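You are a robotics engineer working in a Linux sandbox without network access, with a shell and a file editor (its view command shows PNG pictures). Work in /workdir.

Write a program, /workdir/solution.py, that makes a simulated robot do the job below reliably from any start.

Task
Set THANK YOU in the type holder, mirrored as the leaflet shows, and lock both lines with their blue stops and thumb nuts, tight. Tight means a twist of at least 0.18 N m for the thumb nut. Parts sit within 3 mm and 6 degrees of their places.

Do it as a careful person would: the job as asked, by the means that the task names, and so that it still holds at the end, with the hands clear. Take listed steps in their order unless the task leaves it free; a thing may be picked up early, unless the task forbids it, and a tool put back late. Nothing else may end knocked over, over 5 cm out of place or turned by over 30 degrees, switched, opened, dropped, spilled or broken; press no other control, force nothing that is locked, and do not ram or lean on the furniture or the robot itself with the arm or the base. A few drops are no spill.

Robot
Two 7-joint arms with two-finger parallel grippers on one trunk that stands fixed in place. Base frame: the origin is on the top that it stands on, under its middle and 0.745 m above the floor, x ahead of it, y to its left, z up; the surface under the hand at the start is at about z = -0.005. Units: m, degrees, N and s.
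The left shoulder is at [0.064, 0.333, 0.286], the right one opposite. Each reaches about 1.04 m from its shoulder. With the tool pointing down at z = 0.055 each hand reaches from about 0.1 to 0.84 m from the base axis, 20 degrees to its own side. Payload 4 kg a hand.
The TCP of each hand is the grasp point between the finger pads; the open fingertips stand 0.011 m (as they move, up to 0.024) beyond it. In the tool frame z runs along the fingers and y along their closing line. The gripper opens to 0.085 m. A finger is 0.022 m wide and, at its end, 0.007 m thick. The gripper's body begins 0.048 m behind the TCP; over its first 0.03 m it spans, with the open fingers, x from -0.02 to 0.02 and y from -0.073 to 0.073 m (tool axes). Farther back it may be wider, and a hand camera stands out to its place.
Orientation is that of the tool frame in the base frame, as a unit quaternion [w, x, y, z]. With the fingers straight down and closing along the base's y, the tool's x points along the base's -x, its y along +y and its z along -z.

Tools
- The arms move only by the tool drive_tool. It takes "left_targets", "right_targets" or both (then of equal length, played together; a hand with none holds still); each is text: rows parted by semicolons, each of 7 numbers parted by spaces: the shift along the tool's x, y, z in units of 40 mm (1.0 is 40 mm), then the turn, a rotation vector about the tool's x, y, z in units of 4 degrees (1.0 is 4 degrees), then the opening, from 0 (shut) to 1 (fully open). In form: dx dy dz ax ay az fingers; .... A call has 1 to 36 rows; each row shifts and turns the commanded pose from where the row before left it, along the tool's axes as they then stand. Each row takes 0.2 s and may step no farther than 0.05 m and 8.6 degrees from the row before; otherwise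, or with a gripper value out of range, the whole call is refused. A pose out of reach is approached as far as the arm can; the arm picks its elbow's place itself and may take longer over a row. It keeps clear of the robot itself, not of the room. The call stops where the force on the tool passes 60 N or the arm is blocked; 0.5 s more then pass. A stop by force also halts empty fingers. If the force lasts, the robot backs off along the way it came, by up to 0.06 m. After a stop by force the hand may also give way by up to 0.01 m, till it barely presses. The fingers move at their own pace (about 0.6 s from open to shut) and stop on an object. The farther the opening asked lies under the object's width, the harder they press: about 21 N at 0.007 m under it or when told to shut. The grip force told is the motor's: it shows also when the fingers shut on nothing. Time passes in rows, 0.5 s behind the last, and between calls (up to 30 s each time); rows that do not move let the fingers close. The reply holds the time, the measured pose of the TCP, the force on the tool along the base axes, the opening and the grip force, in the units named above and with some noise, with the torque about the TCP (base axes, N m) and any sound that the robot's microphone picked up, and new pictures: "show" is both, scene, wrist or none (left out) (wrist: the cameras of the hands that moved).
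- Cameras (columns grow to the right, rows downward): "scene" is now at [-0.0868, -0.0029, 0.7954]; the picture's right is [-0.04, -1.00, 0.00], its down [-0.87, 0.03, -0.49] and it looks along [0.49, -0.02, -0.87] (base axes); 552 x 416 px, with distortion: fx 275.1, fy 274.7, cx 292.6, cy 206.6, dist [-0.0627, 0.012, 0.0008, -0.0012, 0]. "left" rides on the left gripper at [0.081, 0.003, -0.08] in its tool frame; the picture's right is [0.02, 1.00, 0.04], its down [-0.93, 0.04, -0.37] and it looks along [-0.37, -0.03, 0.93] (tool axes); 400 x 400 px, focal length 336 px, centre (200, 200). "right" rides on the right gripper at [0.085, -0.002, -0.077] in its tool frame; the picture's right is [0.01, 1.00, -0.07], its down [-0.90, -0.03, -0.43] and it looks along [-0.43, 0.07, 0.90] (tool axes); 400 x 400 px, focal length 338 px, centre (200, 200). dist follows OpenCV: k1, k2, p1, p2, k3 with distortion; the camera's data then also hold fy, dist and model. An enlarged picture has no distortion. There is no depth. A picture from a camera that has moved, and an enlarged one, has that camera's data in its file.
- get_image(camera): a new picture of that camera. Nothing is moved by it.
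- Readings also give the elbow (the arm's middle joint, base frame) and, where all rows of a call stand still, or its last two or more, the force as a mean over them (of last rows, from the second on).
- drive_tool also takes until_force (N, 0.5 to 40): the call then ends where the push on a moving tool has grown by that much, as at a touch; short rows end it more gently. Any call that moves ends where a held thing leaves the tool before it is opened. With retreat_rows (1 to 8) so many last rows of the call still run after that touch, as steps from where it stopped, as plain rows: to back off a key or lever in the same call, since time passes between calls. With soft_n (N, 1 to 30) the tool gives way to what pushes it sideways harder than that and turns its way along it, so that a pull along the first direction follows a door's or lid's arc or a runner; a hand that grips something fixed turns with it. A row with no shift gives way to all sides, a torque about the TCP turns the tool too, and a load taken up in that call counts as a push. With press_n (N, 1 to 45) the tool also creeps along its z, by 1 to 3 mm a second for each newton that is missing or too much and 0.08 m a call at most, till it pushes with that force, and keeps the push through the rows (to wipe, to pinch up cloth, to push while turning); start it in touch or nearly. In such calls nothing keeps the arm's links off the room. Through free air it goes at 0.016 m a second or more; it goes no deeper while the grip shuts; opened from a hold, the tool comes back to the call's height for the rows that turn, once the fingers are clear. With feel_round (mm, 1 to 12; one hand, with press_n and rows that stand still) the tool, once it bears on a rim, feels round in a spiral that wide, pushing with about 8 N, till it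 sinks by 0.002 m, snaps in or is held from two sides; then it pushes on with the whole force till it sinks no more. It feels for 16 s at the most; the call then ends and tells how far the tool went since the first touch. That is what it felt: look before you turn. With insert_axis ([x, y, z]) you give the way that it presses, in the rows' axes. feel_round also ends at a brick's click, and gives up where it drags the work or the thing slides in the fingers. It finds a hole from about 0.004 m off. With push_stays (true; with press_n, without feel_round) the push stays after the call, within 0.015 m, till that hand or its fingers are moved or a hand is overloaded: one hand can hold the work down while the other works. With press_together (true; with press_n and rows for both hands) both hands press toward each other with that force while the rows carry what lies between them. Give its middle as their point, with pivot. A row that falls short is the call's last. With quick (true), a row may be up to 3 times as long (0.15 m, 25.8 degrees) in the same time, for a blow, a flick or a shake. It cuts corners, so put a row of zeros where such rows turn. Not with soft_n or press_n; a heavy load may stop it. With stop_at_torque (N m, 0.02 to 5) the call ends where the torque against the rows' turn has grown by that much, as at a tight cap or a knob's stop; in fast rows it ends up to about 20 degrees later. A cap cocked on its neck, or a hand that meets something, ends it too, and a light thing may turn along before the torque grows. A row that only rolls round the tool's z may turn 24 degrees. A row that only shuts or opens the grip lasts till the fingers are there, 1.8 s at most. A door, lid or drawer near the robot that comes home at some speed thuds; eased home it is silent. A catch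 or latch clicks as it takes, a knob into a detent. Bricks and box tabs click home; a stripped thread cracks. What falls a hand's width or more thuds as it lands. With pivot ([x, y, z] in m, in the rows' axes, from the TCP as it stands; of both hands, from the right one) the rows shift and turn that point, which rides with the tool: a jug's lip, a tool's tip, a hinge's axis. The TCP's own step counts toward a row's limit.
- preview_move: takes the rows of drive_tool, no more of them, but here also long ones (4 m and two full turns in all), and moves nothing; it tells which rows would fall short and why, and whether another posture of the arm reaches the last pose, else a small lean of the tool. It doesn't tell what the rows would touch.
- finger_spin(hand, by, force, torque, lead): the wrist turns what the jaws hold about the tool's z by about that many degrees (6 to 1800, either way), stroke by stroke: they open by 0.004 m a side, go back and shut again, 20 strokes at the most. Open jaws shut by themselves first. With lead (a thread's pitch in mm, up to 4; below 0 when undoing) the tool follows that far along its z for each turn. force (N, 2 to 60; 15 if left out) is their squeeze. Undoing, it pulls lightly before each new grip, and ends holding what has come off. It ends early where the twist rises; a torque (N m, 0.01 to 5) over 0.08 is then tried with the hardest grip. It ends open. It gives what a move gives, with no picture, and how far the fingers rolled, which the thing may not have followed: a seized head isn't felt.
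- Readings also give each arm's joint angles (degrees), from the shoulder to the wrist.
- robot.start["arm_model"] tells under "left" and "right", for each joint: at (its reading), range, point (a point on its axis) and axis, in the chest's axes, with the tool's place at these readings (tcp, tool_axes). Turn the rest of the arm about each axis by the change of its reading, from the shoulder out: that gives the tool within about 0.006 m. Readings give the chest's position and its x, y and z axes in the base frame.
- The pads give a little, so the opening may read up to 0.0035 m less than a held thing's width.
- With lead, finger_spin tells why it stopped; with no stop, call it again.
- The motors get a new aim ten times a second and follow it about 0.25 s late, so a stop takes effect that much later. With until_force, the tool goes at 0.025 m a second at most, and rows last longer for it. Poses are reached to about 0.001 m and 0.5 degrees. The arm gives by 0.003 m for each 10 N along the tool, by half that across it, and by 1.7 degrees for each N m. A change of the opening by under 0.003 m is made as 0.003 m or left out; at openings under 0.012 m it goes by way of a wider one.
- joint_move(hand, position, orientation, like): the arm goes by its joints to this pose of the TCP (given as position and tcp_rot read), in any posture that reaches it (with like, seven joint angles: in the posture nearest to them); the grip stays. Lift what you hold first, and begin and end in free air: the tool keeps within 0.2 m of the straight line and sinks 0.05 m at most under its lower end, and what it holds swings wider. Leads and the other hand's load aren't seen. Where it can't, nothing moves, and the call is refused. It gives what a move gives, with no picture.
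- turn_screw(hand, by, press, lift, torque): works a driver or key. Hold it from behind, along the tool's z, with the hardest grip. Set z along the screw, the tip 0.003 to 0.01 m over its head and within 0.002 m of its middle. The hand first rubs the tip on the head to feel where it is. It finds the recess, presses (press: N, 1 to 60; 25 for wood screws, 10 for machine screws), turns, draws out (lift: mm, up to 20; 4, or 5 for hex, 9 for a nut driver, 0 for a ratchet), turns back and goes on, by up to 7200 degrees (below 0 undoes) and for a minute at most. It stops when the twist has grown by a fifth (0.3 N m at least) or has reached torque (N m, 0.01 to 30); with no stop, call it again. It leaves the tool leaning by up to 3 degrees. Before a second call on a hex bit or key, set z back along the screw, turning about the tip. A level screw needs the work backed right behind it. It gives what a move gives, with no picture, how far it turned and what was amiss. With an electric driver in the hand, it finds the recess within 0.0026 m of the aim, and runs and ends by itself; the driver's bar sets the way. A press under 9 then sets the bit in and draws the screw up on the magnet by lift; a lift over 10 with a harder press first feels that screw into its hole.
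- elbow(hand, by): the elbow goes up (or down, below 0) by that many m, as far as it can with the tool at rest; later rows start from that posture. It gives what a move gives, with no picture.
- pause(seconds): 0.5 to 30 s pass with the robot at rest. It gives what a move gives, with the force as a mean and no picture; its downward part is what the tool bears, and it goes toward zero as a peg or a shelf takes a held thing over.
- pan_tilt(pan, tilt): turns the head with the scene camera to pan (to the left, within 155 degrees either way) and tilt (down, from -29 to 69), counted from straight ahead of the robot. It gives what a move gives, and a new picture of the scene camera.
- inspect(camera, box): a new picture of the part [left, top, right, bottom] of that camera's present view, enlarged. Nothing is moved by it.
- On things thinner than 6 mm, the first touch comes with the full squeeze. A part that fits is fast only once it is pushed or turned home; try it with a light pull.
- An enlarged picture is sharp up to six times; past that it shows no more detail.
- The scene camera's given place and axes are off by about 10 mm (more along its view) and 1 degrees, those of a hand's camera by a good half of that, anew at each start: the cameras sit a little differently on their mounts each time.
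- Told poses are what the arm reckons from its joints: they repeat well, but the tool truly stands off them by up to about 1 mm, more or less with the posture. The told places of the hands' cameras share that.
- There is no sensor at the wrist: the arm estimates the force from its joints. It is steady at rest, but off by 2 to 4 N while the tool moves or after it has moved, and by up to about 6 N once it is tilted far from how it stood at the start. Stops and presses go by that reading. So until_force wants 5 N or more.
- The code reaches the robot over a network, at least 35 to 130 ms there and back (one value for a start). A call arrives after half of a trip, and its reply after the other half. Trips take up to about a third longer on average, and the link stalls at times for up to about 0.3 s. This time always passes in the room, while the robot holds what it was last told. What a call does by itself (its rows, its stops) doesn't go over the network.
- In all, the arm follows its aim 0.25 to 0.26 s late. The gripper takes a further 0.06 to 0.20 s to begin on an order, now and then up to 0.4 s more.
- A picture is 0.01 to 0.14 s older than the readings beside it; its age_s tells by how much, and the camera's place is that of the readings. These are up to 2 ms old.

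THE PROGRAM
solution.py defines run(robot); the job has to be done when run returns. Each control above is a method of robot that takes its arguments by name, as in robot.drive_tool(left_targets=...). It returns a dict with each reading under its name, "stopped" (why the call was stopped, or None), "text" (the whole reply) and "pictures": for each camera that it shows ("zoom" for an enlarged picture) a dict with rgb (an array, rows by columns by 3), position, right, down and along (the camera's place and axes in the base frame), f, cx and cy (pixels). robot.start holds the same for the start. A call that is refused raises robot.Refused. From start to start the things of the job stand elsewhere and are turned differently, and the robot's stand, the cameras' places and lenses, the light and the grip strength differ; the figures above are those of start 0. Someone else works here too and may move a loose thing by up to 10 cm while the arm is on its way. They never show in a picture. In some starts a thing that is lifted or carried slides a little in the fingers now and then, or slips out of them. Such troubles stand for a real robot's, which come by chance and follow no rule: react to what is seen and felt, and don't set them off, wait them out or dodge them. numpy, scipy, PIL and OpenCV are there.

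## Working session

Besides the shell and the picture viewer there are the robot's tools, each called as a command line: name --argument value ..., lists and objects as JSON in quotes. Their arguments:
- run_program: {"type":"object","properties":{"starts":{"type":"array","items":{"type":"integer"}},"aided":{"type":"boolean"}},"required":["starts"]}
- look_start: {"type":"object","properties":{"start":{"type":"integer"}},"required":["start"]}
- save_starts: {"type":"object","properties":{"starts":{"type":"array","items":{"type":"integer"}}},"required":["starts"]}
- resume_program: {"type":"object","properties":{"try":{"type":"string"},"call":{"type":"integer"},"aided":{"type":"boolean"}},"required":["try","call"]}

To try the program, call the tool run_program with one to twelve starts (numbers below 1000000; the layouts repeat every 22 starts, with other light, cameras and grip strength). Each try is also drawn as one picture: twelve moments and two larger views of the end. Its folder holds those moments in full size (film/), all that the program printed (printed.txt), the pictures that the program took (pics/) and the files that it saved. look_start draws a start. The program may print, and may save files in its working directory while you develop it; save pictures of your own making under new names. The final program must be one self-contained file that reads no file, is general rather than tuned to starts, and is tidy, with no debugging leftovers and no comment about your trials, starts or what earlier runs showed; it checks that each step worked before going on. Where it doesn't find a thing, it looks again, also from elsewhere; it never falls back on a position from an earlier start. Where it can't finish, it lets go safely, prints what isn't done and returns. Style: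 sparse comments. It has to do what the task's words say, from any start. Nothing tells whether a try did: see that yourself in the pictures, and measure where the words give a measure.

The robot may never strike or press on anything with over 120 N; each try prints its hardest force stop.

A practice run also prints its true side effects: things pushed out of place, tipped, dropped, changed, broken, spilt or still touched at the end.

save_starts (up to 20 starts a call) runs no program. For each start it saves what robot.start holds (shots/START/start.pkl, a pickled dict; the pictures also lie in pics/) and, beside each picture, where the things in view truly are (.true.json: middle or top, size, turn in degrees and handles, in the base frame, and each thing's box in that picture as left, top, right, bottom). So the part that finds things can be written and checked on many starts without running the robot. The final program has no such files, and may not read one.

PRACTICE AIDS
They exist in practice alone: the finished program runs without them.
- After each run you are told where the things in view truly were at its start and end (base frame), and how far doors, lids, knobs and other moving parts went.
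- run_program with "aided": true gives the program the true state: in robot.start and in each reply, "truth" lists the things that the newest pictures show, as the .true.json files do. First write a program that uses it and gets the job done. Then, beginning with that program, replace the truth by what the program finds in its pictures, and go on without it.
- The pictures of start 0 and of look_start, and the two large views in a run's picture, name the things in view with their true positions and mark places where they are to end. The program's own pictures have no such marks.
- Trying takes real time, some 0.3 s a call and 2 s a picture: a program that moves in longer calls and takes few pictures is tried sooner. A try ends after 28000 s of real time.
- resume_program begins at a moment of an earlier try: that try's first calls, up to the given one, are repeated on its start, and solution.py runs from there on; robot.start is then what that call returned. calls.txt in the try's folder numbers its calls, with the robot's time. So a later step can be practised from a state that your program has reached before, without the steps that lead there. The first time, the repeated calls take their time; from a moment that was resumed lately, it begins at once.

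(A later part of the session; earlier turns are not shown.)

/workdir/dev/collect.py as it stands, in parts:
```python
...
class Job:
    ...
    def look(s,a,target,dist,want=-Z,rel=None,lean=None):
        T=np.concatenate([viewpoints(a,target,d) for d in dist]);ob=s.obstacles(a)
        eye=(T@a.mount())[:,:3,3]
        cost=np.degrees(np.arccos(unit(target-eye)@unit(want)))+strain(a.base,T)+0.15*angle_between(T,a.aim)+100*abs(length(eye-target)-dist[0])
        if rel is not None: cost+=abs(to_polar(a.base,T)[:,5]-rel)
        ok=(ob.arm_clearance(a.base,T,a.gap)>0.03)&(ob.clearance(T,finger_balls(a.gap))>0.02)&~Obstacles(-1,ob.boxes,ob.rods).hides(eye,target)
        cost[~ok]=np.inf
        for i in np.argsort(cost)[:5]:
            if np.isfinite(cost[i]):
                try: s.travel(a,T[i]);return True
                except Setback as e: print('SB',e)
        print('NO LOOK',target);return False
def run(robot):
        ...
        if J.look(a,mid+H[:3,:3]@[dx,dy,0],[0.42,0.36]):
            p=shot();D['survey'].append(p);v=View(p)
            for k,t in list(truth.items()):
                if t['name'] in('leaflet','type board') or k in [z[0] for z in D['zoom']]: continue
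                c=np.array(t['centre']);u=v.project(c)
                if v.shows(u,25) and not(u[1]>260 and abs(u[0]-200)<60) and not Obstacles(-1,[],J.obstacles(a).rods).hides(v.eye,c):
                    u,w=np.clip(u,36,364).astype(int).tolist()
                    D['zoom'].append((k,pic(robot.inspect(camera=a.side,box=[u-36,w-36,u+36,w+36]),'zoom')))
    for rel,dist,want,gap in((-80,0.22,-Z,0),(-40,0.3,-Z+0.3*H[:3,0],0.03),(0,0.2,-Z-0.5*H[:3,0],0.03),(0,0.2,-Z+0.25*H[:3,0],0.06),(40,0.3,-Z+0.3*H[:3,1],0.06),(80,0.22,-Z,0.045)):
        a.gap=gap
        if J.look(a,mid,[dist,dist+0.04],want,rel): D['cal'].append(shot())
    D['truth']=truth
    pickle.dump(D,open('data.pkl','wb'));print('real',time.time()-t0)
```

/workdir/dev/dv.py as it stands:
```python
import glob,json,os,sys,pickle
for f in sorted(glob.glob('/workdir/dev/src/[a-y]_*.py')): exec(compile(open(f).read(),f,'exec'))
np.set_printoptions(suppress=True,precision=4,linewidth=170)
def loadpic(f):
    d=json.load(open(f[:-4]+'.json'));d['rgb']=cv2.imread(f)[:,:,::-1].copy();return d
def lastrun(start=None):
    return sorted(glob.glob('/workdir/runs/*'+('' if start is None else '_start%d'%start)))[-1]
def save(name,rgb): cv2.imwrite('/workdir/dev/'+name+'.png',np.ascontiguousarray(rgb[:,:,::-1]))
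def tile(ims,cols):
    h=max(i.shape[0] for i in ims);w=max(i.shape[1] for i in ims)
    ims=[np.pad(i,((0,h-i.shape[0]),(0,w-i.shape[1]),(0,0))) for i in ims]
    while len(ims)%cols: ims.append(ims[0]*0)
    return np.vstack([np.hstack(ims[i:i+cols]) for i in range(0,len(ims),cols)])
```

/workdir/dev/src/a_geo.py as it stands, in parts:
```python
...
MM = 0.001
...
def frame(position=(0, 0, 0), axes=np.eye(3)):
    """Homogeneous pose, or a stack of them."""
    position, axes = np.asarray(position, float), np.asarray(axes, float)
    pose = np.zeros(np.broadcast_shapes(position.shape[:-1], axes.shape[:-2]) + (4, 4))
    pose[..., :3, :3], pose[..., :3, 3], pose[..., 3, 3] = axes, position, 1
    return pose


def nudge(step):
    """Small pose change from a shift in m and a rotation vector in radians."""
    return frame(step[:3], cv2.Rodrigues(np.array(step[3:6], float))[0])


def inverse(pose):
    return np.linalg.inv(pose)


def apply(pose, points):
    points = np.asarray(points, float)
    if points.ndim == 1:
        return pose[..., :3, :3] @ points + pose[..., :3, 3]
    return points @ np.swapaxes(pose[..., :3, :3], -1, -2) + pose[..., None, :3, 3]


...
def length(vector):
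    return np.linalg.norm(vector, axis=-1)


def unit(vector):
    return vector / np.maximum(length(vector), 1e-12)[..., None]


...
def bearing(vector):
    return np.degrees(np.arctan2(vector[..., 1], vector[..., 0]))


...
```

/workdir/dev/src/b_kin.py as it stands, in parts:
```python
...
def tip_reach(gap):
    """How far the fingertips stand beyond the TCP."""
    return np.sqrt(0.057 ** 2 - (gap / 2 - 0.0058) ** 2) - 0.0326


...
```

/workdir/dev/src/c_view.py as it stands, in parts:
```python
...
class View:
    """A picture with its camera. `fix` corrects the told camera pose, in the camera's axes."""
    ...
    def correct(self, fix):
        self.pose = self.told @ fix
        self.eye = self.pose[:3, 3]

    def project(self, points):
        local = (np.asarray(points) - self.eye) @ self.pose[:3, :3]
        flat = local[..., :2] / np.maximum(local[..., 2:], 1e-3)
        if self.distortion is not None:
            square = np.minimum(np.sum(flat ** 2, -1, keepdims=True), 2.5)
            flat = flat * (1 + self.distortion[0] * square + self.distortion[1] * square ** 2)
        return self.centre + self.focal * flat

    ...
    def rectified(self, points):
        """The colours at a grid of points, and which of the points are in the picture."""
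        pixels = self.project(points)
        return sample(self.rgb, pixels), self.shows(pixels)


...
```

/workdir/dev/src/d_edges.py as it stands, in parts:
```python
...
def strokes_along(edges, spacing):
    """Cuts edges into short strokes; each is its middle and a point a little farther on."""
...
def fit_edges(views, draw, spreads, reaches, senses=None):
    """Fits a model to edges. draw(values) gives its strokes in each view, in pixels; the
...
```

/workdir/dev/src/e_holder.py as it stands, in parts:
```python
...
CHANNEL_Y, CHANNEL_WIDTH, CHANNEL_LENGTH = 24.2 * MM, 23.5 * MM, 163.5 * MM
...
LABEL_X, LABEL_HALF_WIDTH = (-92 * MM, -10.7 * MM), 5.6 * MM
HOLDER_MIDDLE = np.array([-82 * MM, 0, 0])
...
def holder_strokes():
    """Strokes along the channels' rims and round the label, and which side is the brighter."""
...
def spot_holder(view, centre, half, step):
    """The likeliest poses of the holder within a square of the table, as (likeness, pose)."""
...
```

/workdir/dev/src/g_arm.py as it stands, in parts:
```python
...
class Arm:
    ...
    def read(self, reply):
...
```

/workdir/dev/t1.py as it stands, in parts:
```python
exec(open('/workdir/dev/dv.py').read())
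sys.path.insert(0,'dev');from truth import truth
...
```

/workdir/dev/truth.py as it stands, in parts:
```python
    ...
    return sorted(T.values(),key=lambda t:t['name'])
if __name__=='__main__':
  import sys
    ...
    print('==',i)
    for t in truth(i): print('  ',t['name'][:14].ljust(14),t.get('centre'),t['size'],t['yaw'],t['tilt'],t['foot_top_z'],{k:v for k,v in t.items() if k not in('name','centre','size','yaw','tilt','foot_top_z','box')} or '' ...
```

View /workdir/dev/a.png

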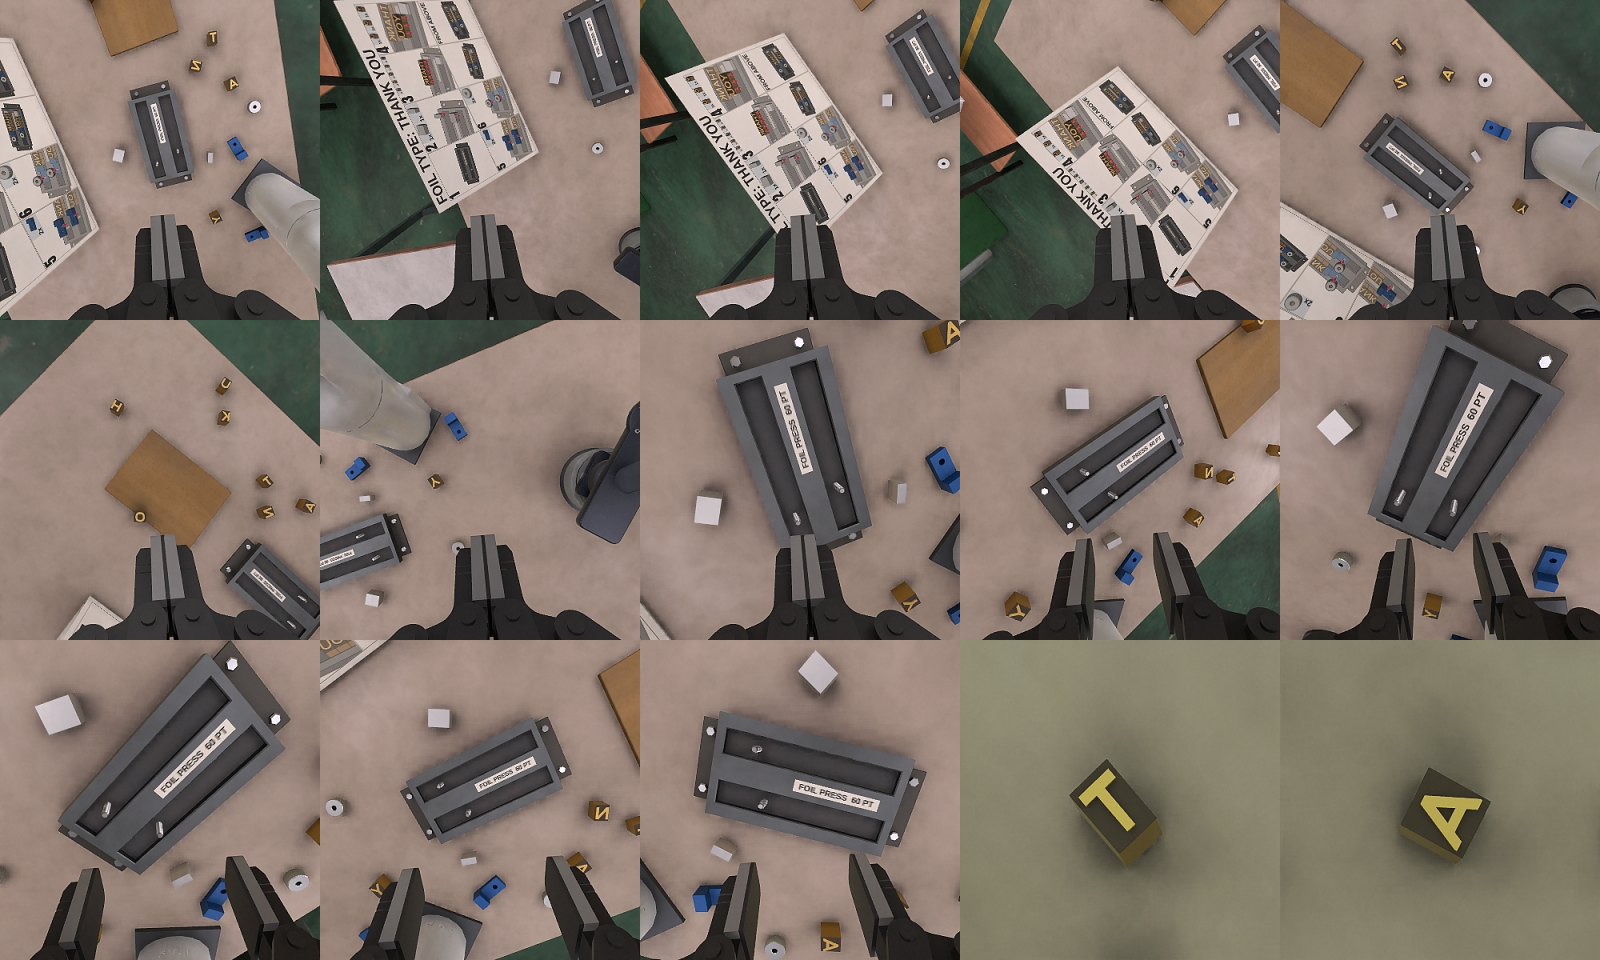

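```bash
cd /workdir; cat > dev/t2.py <<'E'
exec(open('/workdir/dev/dv.py').read())
def hstrokes(d):
    # d: dy1,dy2,dw,dlen,lx0,lx1,lw,ly
    S,sense=holder_strokes();S=S.copy();rim=sense<0
    x,y=S[...,0],S[...,1]
    yc=np.sign(y)*CHANNEL_Y
    y2=np.where(rim[:,None],np.sign(y)*(CHANNEL_Y+d[0])+(y-yc)*(1+d[1]/CHANNEL_WIDTH),y*(1+d[5]/LABEL_HALF_WIDTH)+d[6])
    x2=np.where(rim[:,None],x*(1+d[2]/CHANNEL_LENGTH),x+np.interp(x,LABEL_X,d[3:5]))
    return np.stack([x2,y2,np.where(rim[:,None],0,d[7])+0*x],-1),sense
def pads(gap):
    t=tip_reach(gap);E=[];sn=[]
    for s in(1,-1):
        a,b=s*(gap/2+0.0012),s*(gap/2+0.0075)
        E+=[[[.011,b,t],[.011,b,t-.0375]],[[.011,a,t],[.011,b,t]]]
    return strokes_along(np.array(E),1.5*MM)
def calib(D,verbose=True):
    V=[View(p) for p in D['cal']];S,sense=holder_strokes()
    H=D['H'];v=View(D['high']);C=frame(HOLDER_MIDDLE)
    def hp(H,p): return H@C@nudge([*p[:3],0,0,p[3]])@inverse(C)
    p,sh=fit_edges([v],lambda p:[v.project(apply(hp(H,[p[0],p[1],0,p[2]]),(S-HOLDER_MIDDLE)*(1+p[3])+HOLDER_MIDDLE))],[.01,.01,.1,.1],[6,6,4,3,2],[sense])
    s=1+p[3];H=hp(H,[p[0],p[1],0,p[2]])@frame(HOLDER_MIDDLE*(1-s))
    obs=[]
    for v in V:
        H1=spot_holder(v,apply(H,HOLDER_MIDDLE),0.02,0.002)[0][1]@frame(HOLDER_MIDDLE*(1-s))
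        f=lambda p:[v.project(apply(H1@C@nudge(p)@inverse(C),S*s))]
        p,sh=fit_edges([v],f,[.01,.01,.01,.02,.02,.1],[9,9,6,4,3,2],[sense]);obs.append(f(p)[0][::10,0])
    def draw(p,d=np.zeros(8)):
        out=[];S=hstrokes(d)[0]
        for v in V: v.correct(nudge(p[:6]));out.append(v.project(apply(H@nudge([*p[6:9],0,0,p[9]]),S*(s+p[10]))))
        return out
    sp=np.array([.005]*3+[.01]*3+[.02,.02,.02,.05,.05])
    p0=least_squares(lambda p:np.r_[np.concatenate([(a[::10,0]-b).ravel() for a,b in zip(draw(p*sp),obs)]),p*0.3],np.zeros(11)).x*sp
    n=len(V)
    def draw2(q):
        p=p0+q[:11];S=hstrokes(np.r_[q[11:13],0,q[13:18]])[0];out=[]
        for i,v in enumerate(V): v.correct(nudge(p[:6])@nudge(q[18+6*i:24+6*i]));out.append(v.project(apply(H@nudge([*p[6:9],0,0,p[9]]),S*(s+p[10]))))
        return out
    q,sh=fit_edges(V,draw2,np.r_[sp*3,[.002]*7,([.0009]*3+[.003]*3)*n],[4,3,2,2],[sense]*n)
    p=p0+q[:11];s+=p[10];d=q[11:18];H=H@nudge([*p[6:9],0,0,p[9]])
    if verbose:
        print('fix',p[:3]/MM,np.degrees(p[3:6]),'z',H[2,3].round(4),'s',s.round(4),'sh',np.round(sh,2))
        print('  pitch/2,w,len,lab',np.array([CHANNEL_Y+d[0],CHANNEL_WIDTH+d[1],CHANNEL_LENGTH,LABEL_X[0]+d[2],LABEL_X[1]+d[3],LABEL_HALF_WIDTH+d[4],d[5],d[6]])*s/MM)
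        e=q[18:].reshape(-1,6);print('  view err',e[:,:3].std(0)/MM,np.degrees(e[:,3:].std(0)))
    draw2(q)
    return nudge(p[:6]),H,s,V
if __name__=='__main__':
  for st in sys.argv[1:]:
    f=sorted(glob.glob(f'runs/*_start{st}/data.pkl'))[-1];D=pickle.load(open(f,'rb'));print(st,[(t['size'],t['foot_top_z']) for t in D['truth'].values() if t['name']=='end stop'][:1])
    fix,H,s,V=calib(D)
    pickle.dump((fix,H,s,[v.pose for v in V]),open(f.replace('data','cal'),'wb'))
    W=[View(p) for p in D['cal']]
    def draw(p):
        out=[]
        for v,pic in zip(W,D['cal']):
            v.told=inverse(pic['tool'])@View(pic).told;v.correct(fix);out.append(v.project(pads(pic['opening']+p[3])+p[:3]))
        return out
    p,sh=fit_edges(W,draw,[.003]*3+[.001],[6,6,4,3,2]);print('  pads',p/MM,np.round(sh,2),[pic['opening'] for pic in D['cal']])
    ims=[]
    for v,uv in zip(W,draw(p)):
        im=cv2.resize(v.rgb[250:],None,fx=2,fy=2)
        for u in uv[:,0]: cv2.circle(im,(int(u[0]*2+1),int(u[1]*2-499)),0,(255,0,0))
        ims.append(im)
    save('a',tile(ims,2))
E
python3 dev/t2.py 0 16
```

```text
0 [([0.047, 0.021, 0.019], [-0.005, 0.014])]
fix [ 2.7342  6.0048 -5.9755] [  0.789    0.2662 -10.1227] z 0.0144 s 0.989 sh [0.99 0.29 0.82 0.97 0.91 0.99]
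  pitch/2,w,len,lab [ 24.188   23.4118 161.705  -90.9849 -10.4128   5.7233   0.1893   2.2621]
  view err [0.5228 0.7731 0.311 ] [0.1454 0.0878 0.1399]
  pads [ 2.8536  0.9312 -1.7576 -0.6056] [0.32 0.47 0.21 0.44 0.5  0.23] [0.0, 0.03, 0.03, 0.0599, 0.0599, 0.0448]
16 [([0.042, 0.02, 0.018], [-0.004, 0.013])]
fix [-1.8971 -4.9505  7.6796] [-0.1253 -0.3723  3.7577] z 0.0097 s 0.9037 sh [0.96 1.   0.99 0.99 1.   1.  ]
  pitch/2,w,len,lab [ 21.9954  21.0946 147.7606 -83.5767  -9.7722   5.1957   0.132    2.2071]
  view err [0.183  0.1871 0.4752] [0.0542 0.0416 0.1105]
  pads [ 3.6994 -0.1726 -2.8399 -2.3508] [0.45 0.45 0.33 0.59 0.61 0.5 ] [0.0, 0.03, 0.03, 0.0601, 0.0601, 0.0449]
```

View /workdir/dev/a.png

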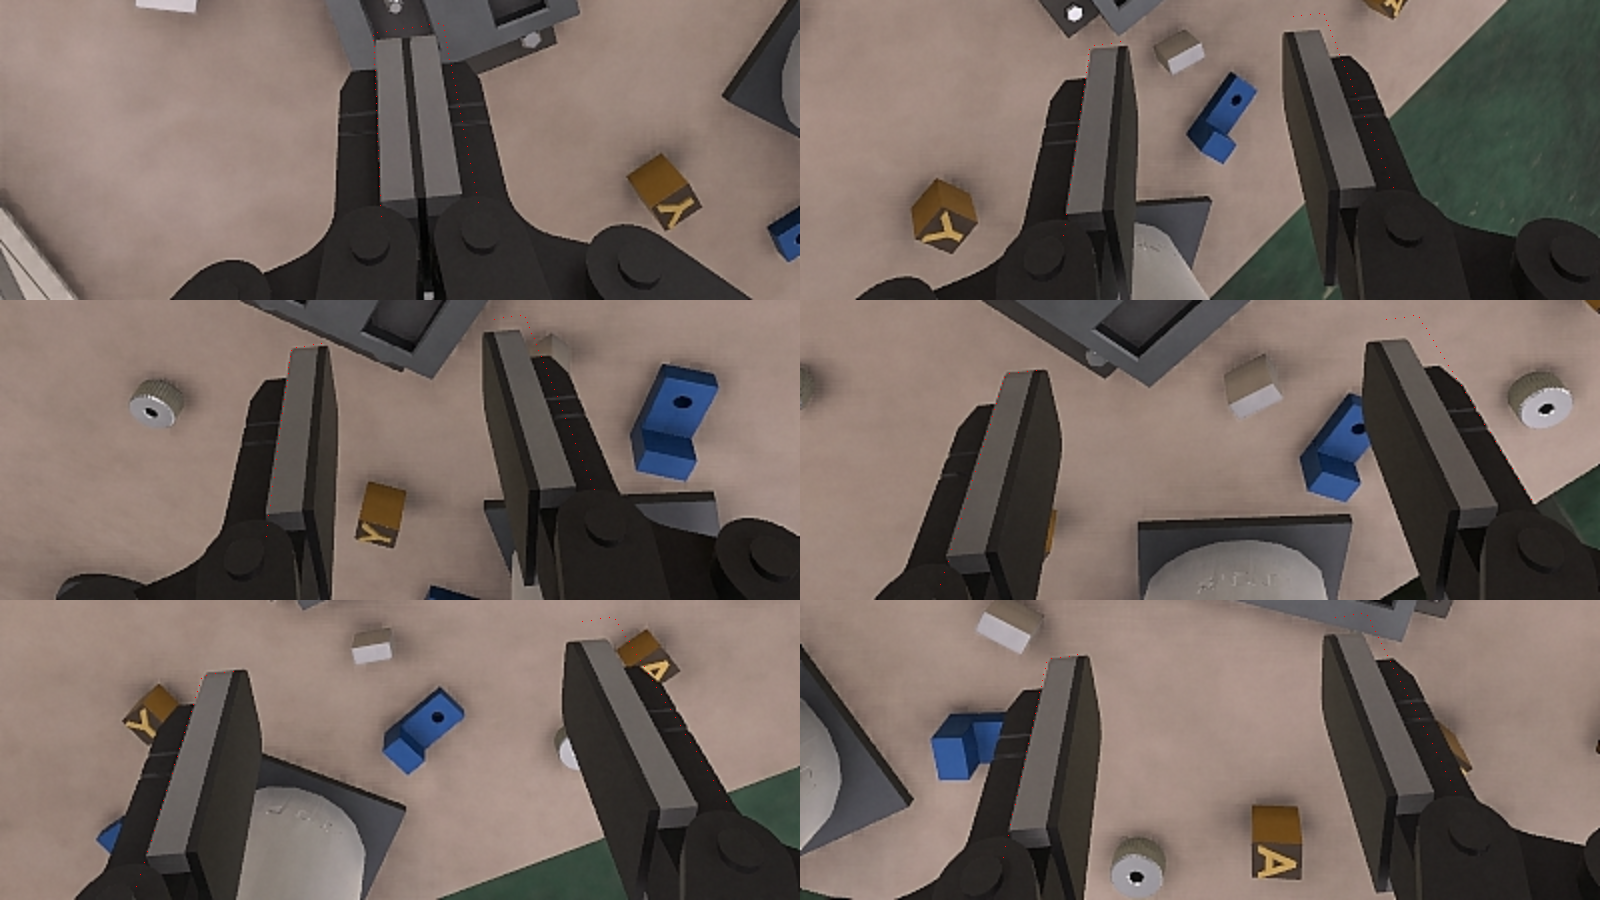

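```bash
cd /workdir; cat >> dev/src/d_edges.py <<'E'

class EdgeMap:
    """How clear an edge of each direction is at each pixel, for searching with a model."""

    DIRECTIONS = 12

    def __init__(self, view, shrink, reach):
        self.shrink, self.reach = shrink, int(reach * shrink) + 1
        tones = cv2.resize(view.tones(0.7 / shrink), None, fx=shrink, fy=shrink)
        across, down = (cv2.Sobel(tones, -1, *order) / 8 for order in ((1, 0), (0, 1)))
        angles = np.arange(self.DIRECTIONS) * np.pi / self.DIRECTIONS
        slopes = np.stack([length(across * np.cos(a) + down * np.sin(a)) for a in angles])
        steepest = slopes.max(0)
        sharp = steepest - cv2.morphologyEx(steepest, cv2.MORPH_OPEN, np.ones((7, 7)))
        self.clarity = (sharp ** 2 / (sharp ** 2 + 0.03 ** 2)).astype(np.float32)
        maps = self.clarity * (slopes / (steepest + 1e-9)) ** 8
        margin = self.reach + 1
        maps = np.pad(maps.astype(np.float32), ((0, 0), (margin, margin), (margin, margin)))
        side = 2 * self.reach + 1
        self.windows = np.lib.stride_tricks.sliding_window_view(maps, (side, side), (1, 2))

    def best_shift(self, strokes):
        """The shift in pixels that lays the strokes on edges, and their mean clarity there."""
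        angles = bearing(strokes[:, 1] - strokes[:, 0]) + 90
        k = np.rint(angles * self.DIRECTIONS / 180).astype(int) % self.DIRECTIONS
        cells = np.rint((strokes[:, 0] + 0.5) * self.shrink + 0.5).astype(int)
        u, v = np.clip(cells, 0, np.array(self.windows.shape[2:0:-1]) - 1).T
        scores = self.windows[k, v, u].mean(0)
        row, column = np.unravel_index(np.argmax(scores), scores.shape)
        return (np.array([column, row]) - self.reach) / self.shrink, float(scores[row, column])

E
cat > dev/t2.py <<'E'
exec(open('/workdir/dev/dv.py').read())
def hstrokes(d):
    S,sense=HS;rim=sense<0
    x,y=S[...,0],S[...,1]
    yc=np.sign(y)*CHANNEL_Y
    y2=np.where(rim[:,None],np.sign(y)*(CHANNEL_Y+d[0])+(y-yc)*(1+d[1]/CHANNEL_WIDTH),y*(1+d[4]/LABEL_HALF_WIDTH)+d[5])
    x2=np.where(rim[:,None],x,x+np.interp(x,LABEL_X,d[2:4]))
    return np.stack([x2,y2,np.where(rim[:,None],0,d[6])+0*x],-1)
HS=holder_strokes()
def pads(gap,g=np.zeros(6)):
    t=tip_reach(gap)+g[0];E=[]
    lin=lambda a,b,n:np.stack([np.linspace(a,b,n+2)[1:-1],np.linspace(a,b,n+2)[1:-1]+0.0002*unit(np.array(b)-a)],1)
    for s in(1,-1):
        a,b=sorted([s*(gap/2+0.0012+g[1]),s*(gap/2+0.0075+g[2])]);x=.011+g[3];r=t-.0375+g[4]
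        c=[[x,a,r],[x,b,r],[x,b,t],[x,a,t]]
        E+=[lin(c[i],c[(i+1)%4],(4,16)[i%2]) for i in range(4)]
    return np.concatenate(E)+[0,g[5],0]
def calib(D,free=1):
    V=[View(p) for p in D['cal']];W=[View(p) for p in D['cal']];S,sense=HS;n=len(V);op=[p['opening'] for p in D['cal']]
    for w,p in zip(W,D['cal']): w.told=inverse(p['tool'])@w.told;w.correct(np.eye(4))
    obs=[]
    for w,o in zip(W,op):
        uv=w.project(pads(o));obs.append(uv[::5,0]+EdgeMap(w,0.5,45).best_shift(uv)[0])
    def dpads(p,g=np.zeros(6)):
        for w in W: w.correct(nudge(p))
        return [w.project(pads(o,g)) for w,o in zip(W,op)]
    sp=np.array([.005]*3+[.01]*3)
    p0=least_squares(lambda p:np.r_[np.concatenate([(a[::5,0]-b).ravel() for a,b in zip(dpads(p*sp),obs)])/20,p],np.zeros(6)).x*sp
    ps=[np.ones(80)]*n
    q,sh=fit_edges(W,lambda q:dpads(p0+q),sp,[8,6,4,3,2,2],ps);p0=p0+q
    print(' pads only',p0[:3]/MM,np.degrees(p0[3:]),np.round(sh,2))
    H=D['H'];v=View(D['high'],nudge(p0));C=frame(HOLDER_MIDDLE)
    H=spot_holder(v,apply(H,HOLDER_MIDDLE),0.02,0.002)[0][1]
    def hp(H,p): return H@C@nudge([*p[:3],0,0,p[3]])@inverse(C)
    p,sh=fit_edges([v],lambda p:[v.project(apply(hp(H,[p[0],p[1],0,p[2]]),(S-HOLDER_MIDDLE)*(.95+p[3])+HOLDER_MIDDLE))],[.01,.01,.1,.1],[6,6,4,3,2],[sense])
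    s=.95+p[3];H=hp(H,[p[0],p[1],0,p[2]])@frame(HOLDER_MIDDLE*(1-s))
    for v in V: v.correct(nudge(p0))
    p,sh=fit_edges(V,lambda p:[v.project(apply(hp(H,p),S*(s+p[4]))) for v in V],[.01,.01,.01,.1,.1],[10,8,6,4,3],[sense]*n)
    H=hp(H,p);s+=p[4]
    def draw2(q):
        p=p0+q[:6];S=hstrokes(q[11:18]);out=[]
        for i,v in enumerate(V): v.correct(nudge(p)@nudge(q[24+6*i:30+6*i]));out.append(v.project(apply(hp(H,q[6:10]),S*(s+q[10]))))
        return out+dpads(p,q[18:24])
    q,sh=fit_edges(V+W,draw2,np.r_[sp*3,[.02,.02,.02,.05,.05],[.003]*7,[.003*free+1e-6]*6,([.0015]*3+[.003]*3)*n],[4,3,2,2],[sense]*n+ps)
    draw2(q)
    p=p0+q[:6];s+=q[10];d=q[11:18];H=hp(H,q[6:10])
    print(' fix',p[:3]/MM,np.degrees(p[3:6]),'z',H[2,3].round(4),'s',s.round(4),'sh',np.round(sh,2))
    print('  pitch/2,w,len,lab',(np.array([CHANNEL_Y+d[0],CHANNEL_WIDTH+d[1],CHANNEL_LENGTH,LABEL_X[0]+d[2],LABEL_X[1]+d[3],LABEL_HALF_WIDTH+d[4],d[5],d[6]])/MM).round(2),'pad',(q[18:24]/MM).round(2))
    e=q[24:].reshape(-1,6);print('  view err',(e[:,:3].std(0)/MM).round(2),np.degrees(e[:,3:].std(0)).round(2))
    return nudge(p),H,s,V
if __name__=='__main__':
  for st in sys.argv[1:]:
    f=sorted(glob.glob(f'runs/*_start{st}/data.pkl'))[-1];D=pickle.load(open(f,'rb'));print(st,[(t['size'],t['foot_top_z']) for t in D['truth'].values() if t['name']=='end stop'][:1])
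    fix,H,s,V=calib(D)
    pickle.dump((fix,H,s,[v.pose for v in V]),open(f.replace('data','cal'),'wb'))
E
python3 dev/t2.py 0 16
```

```text
0 [([0.047, 0.021, 0.019], [-0.005, 0.014])]
 pads only [ 0.9187 -1.2134 -1.0992] [ 0.13    0.1849 -0.7409] [0.2  0.23 0.23 0.36 0.47 0.39]
 fix [ 1.1388  0.9144 -0.07  ] [-0.2087  0.2727 -0.9891] z 0.009 s 0.9855 sh [0.99 1.   0.91 0.99 1.   1.   0.45 0.6  0.36 0.64 0.65 0.69]
  pitch/2,w,len,lab [ 24.43  23.58 163.5  -92.23 -10.4    5.79   0.16   2.38] pad [-2.25 -0.25 -1.49  0.44 -0.75  0.79]
  view err [0.42 0.45 0.74] [0.04 0.03 0.04]
16 [([0.042, 0.02, 0.018], [-0.004, 0.013])]
 pads only [-2.8388 -3.9002  3.7109] [ 0.247  -0.0352  0.6008] [0.29 0.45 0.47 0.15 0.5  0.47]
 fix [-5.3615 -3.6653  5.9294] [0.1561 0.7293 0.0741] z 0.0105 s 0.9078 sh [0.96 1.   1.   0.99 1.   1.   0.36 0.82 0.77 0.46 0.81 0.82]
  pitch/2,w,len,lab [ 24.36  23.32 163.5  -92.35 -10.69   5.76   0.02   2.25] pad [-1.73 -0.08 -1.33  0.97  1.99 -0.25]
  view err [0.26 0.23 0.43] [0.03 0.04 0.03]
```

```bash
cd /workdir; python3 - <<'E'
__name__='x'
exec(open('/workdir/dev/t2.py').read())
ims=[]
for st in (0,16):
    f=lastrun(st);D=pickle.load(open(f+'/data.pkl','rb'));fix=pickle.load(open(f+'/cal.pkl','rb'))[0]
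    for i in (0,2,4):
        p=D['cal'][i];w=View(p);w.told=inverse(p['tool'])@w.told;w.correct(fix)
        y,z=np.meshgrid(np.arange(-45,45,1/6)*MM,np.arange(32,-22,-1/6)*MM)
        im,_=w.rectified(np.stack([0*y+.011,y,z],-1))
        im=np.clip(255*(im/255.)**0.7,0,255).astype(np.uint8)
        for q in pads(p['opening'])[:,0]: cv2.circle(im,(int(round((q[1]/MM+45)*6)),int(round((32-q[2]/MM)*6))),1,(255,0,0))
        ims.append(im)
save('a',tile(ims,3))
E
```

```text
(no output)
```

View /workdir/dev/a.png

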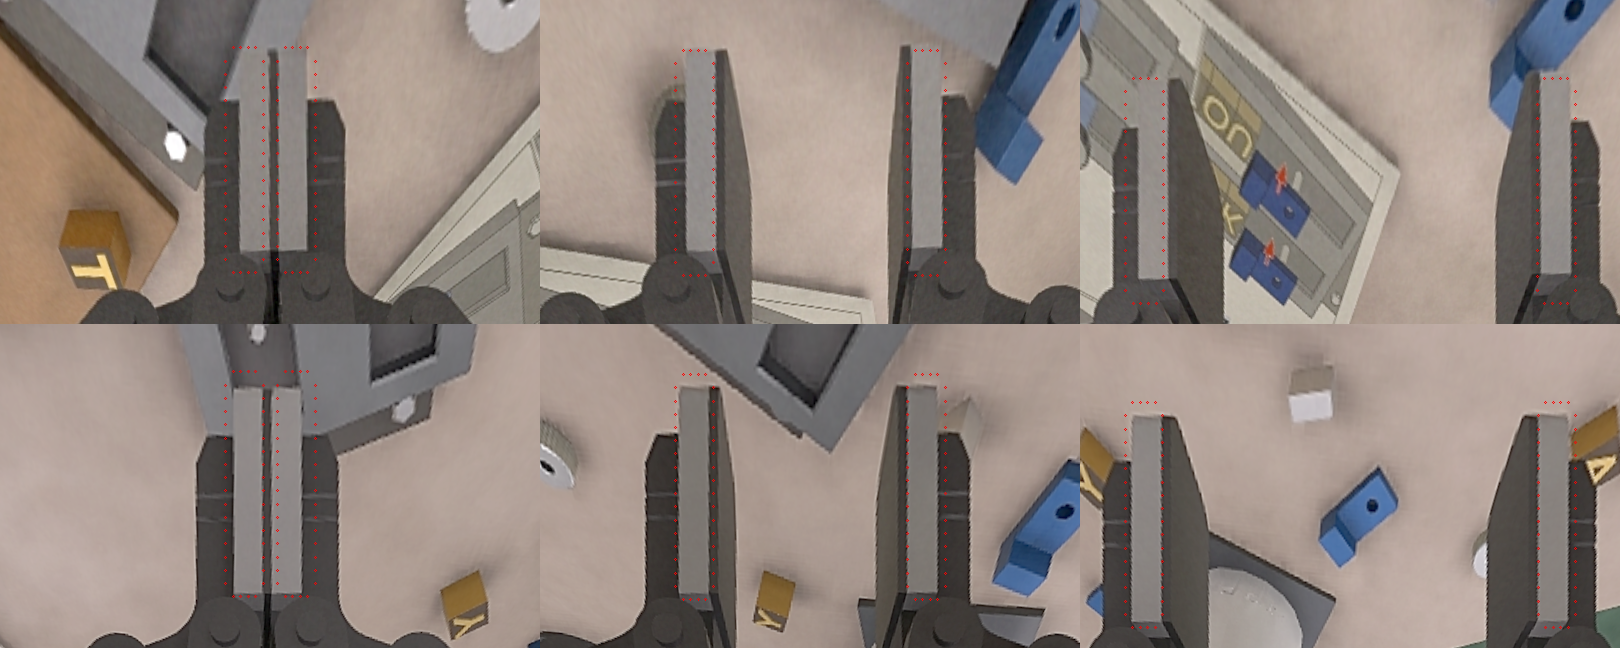

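```bash
cd /workdir; sed -i 's/gap\/2+0.0012+g\[1\]/gap\/2+0.0017+g[1]/; s/gap\/2+0.0075+g\[2\]/gap\/2+0.0066+g[2]/; s/r=t-.0375/r=t-.0347/; s/t=tip_reach(gap)+g\[0\]/t=tip_reach(gap)+g[0]-0.0015/' dev/t2.py; sed -i "s/op=\[p\['opening'\] for p/op=[p['opening'] or -0.0022 for p/" dev/t2.py; python3 dev/t2.py 0 16
sed -i 's/^        print(a.side,len(r).*$/        pass/; s/(-80,0.22,-Z,0)/(-80,0.22,-Z,0.02)/; s/0.15\*angle_between(T,a.aim)/0.15*abs(to_polar(a.base,T)-to_polar(a.base,a.aim))[:,5]/' dev/collect.py; cat dev/src/[a-g]_*.py dev/collect.py > solution.py
```

```text
0 [([0.047, 0.021, 0.019], [-0.005, 0.014])]
 pads only [ 0.6934  1.7476 -4.1426] [ 0.0186  0.3012 -0.4306] [0.66 0.66 0.92 0.8  0.9  0.9 ]
 fix [ 1.8648  2.3829 -5.3688] [-0.0604 -0.0209 -0.3037] z 0.0114 s 0.9982 sh [0.99 1.   0.92 0.99 1.   1.   0.8  0.52 0.9  0.8  0.89 0.89]
  pitch/2,w,len,lab [ 24.42  23.57 163.5  -92.32 -10.41   5.8    0.16   2.31] pad [-0.7   0.1   0.39 -0.76 -0.25  0.43]
  view err [0.26 0.26 0.41] [0.03 0.03 0.05]
16 [([0.042, 0.02, 0.018], [-0.004, 0.013])]
 pads only [-3.5609 -3.3946  5.4739] [0.6685 0.0522 0.5752] [0.89 0.81 0.87 0.33 0.78 0.81]
 fix [-4.0292 -3.742   4.9579] [0.1293 0.3653 0.5616] z 0.0106 s 0.9109 sh [0.96 1.   1.   1.   1.   1.   0.71 0.86 0.91 0.19 0.93 0.84]
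  pitch/2,w,len,lab [ 24.35  23.3  163.5  -92.31 -10.67   5.75   0.02   2.28] pad [-1.86 -0.09  0.17 -0.38  1.13  0.06]
  view err [0.2  0.24 0.42] [0.04 0.03 0.03]
```

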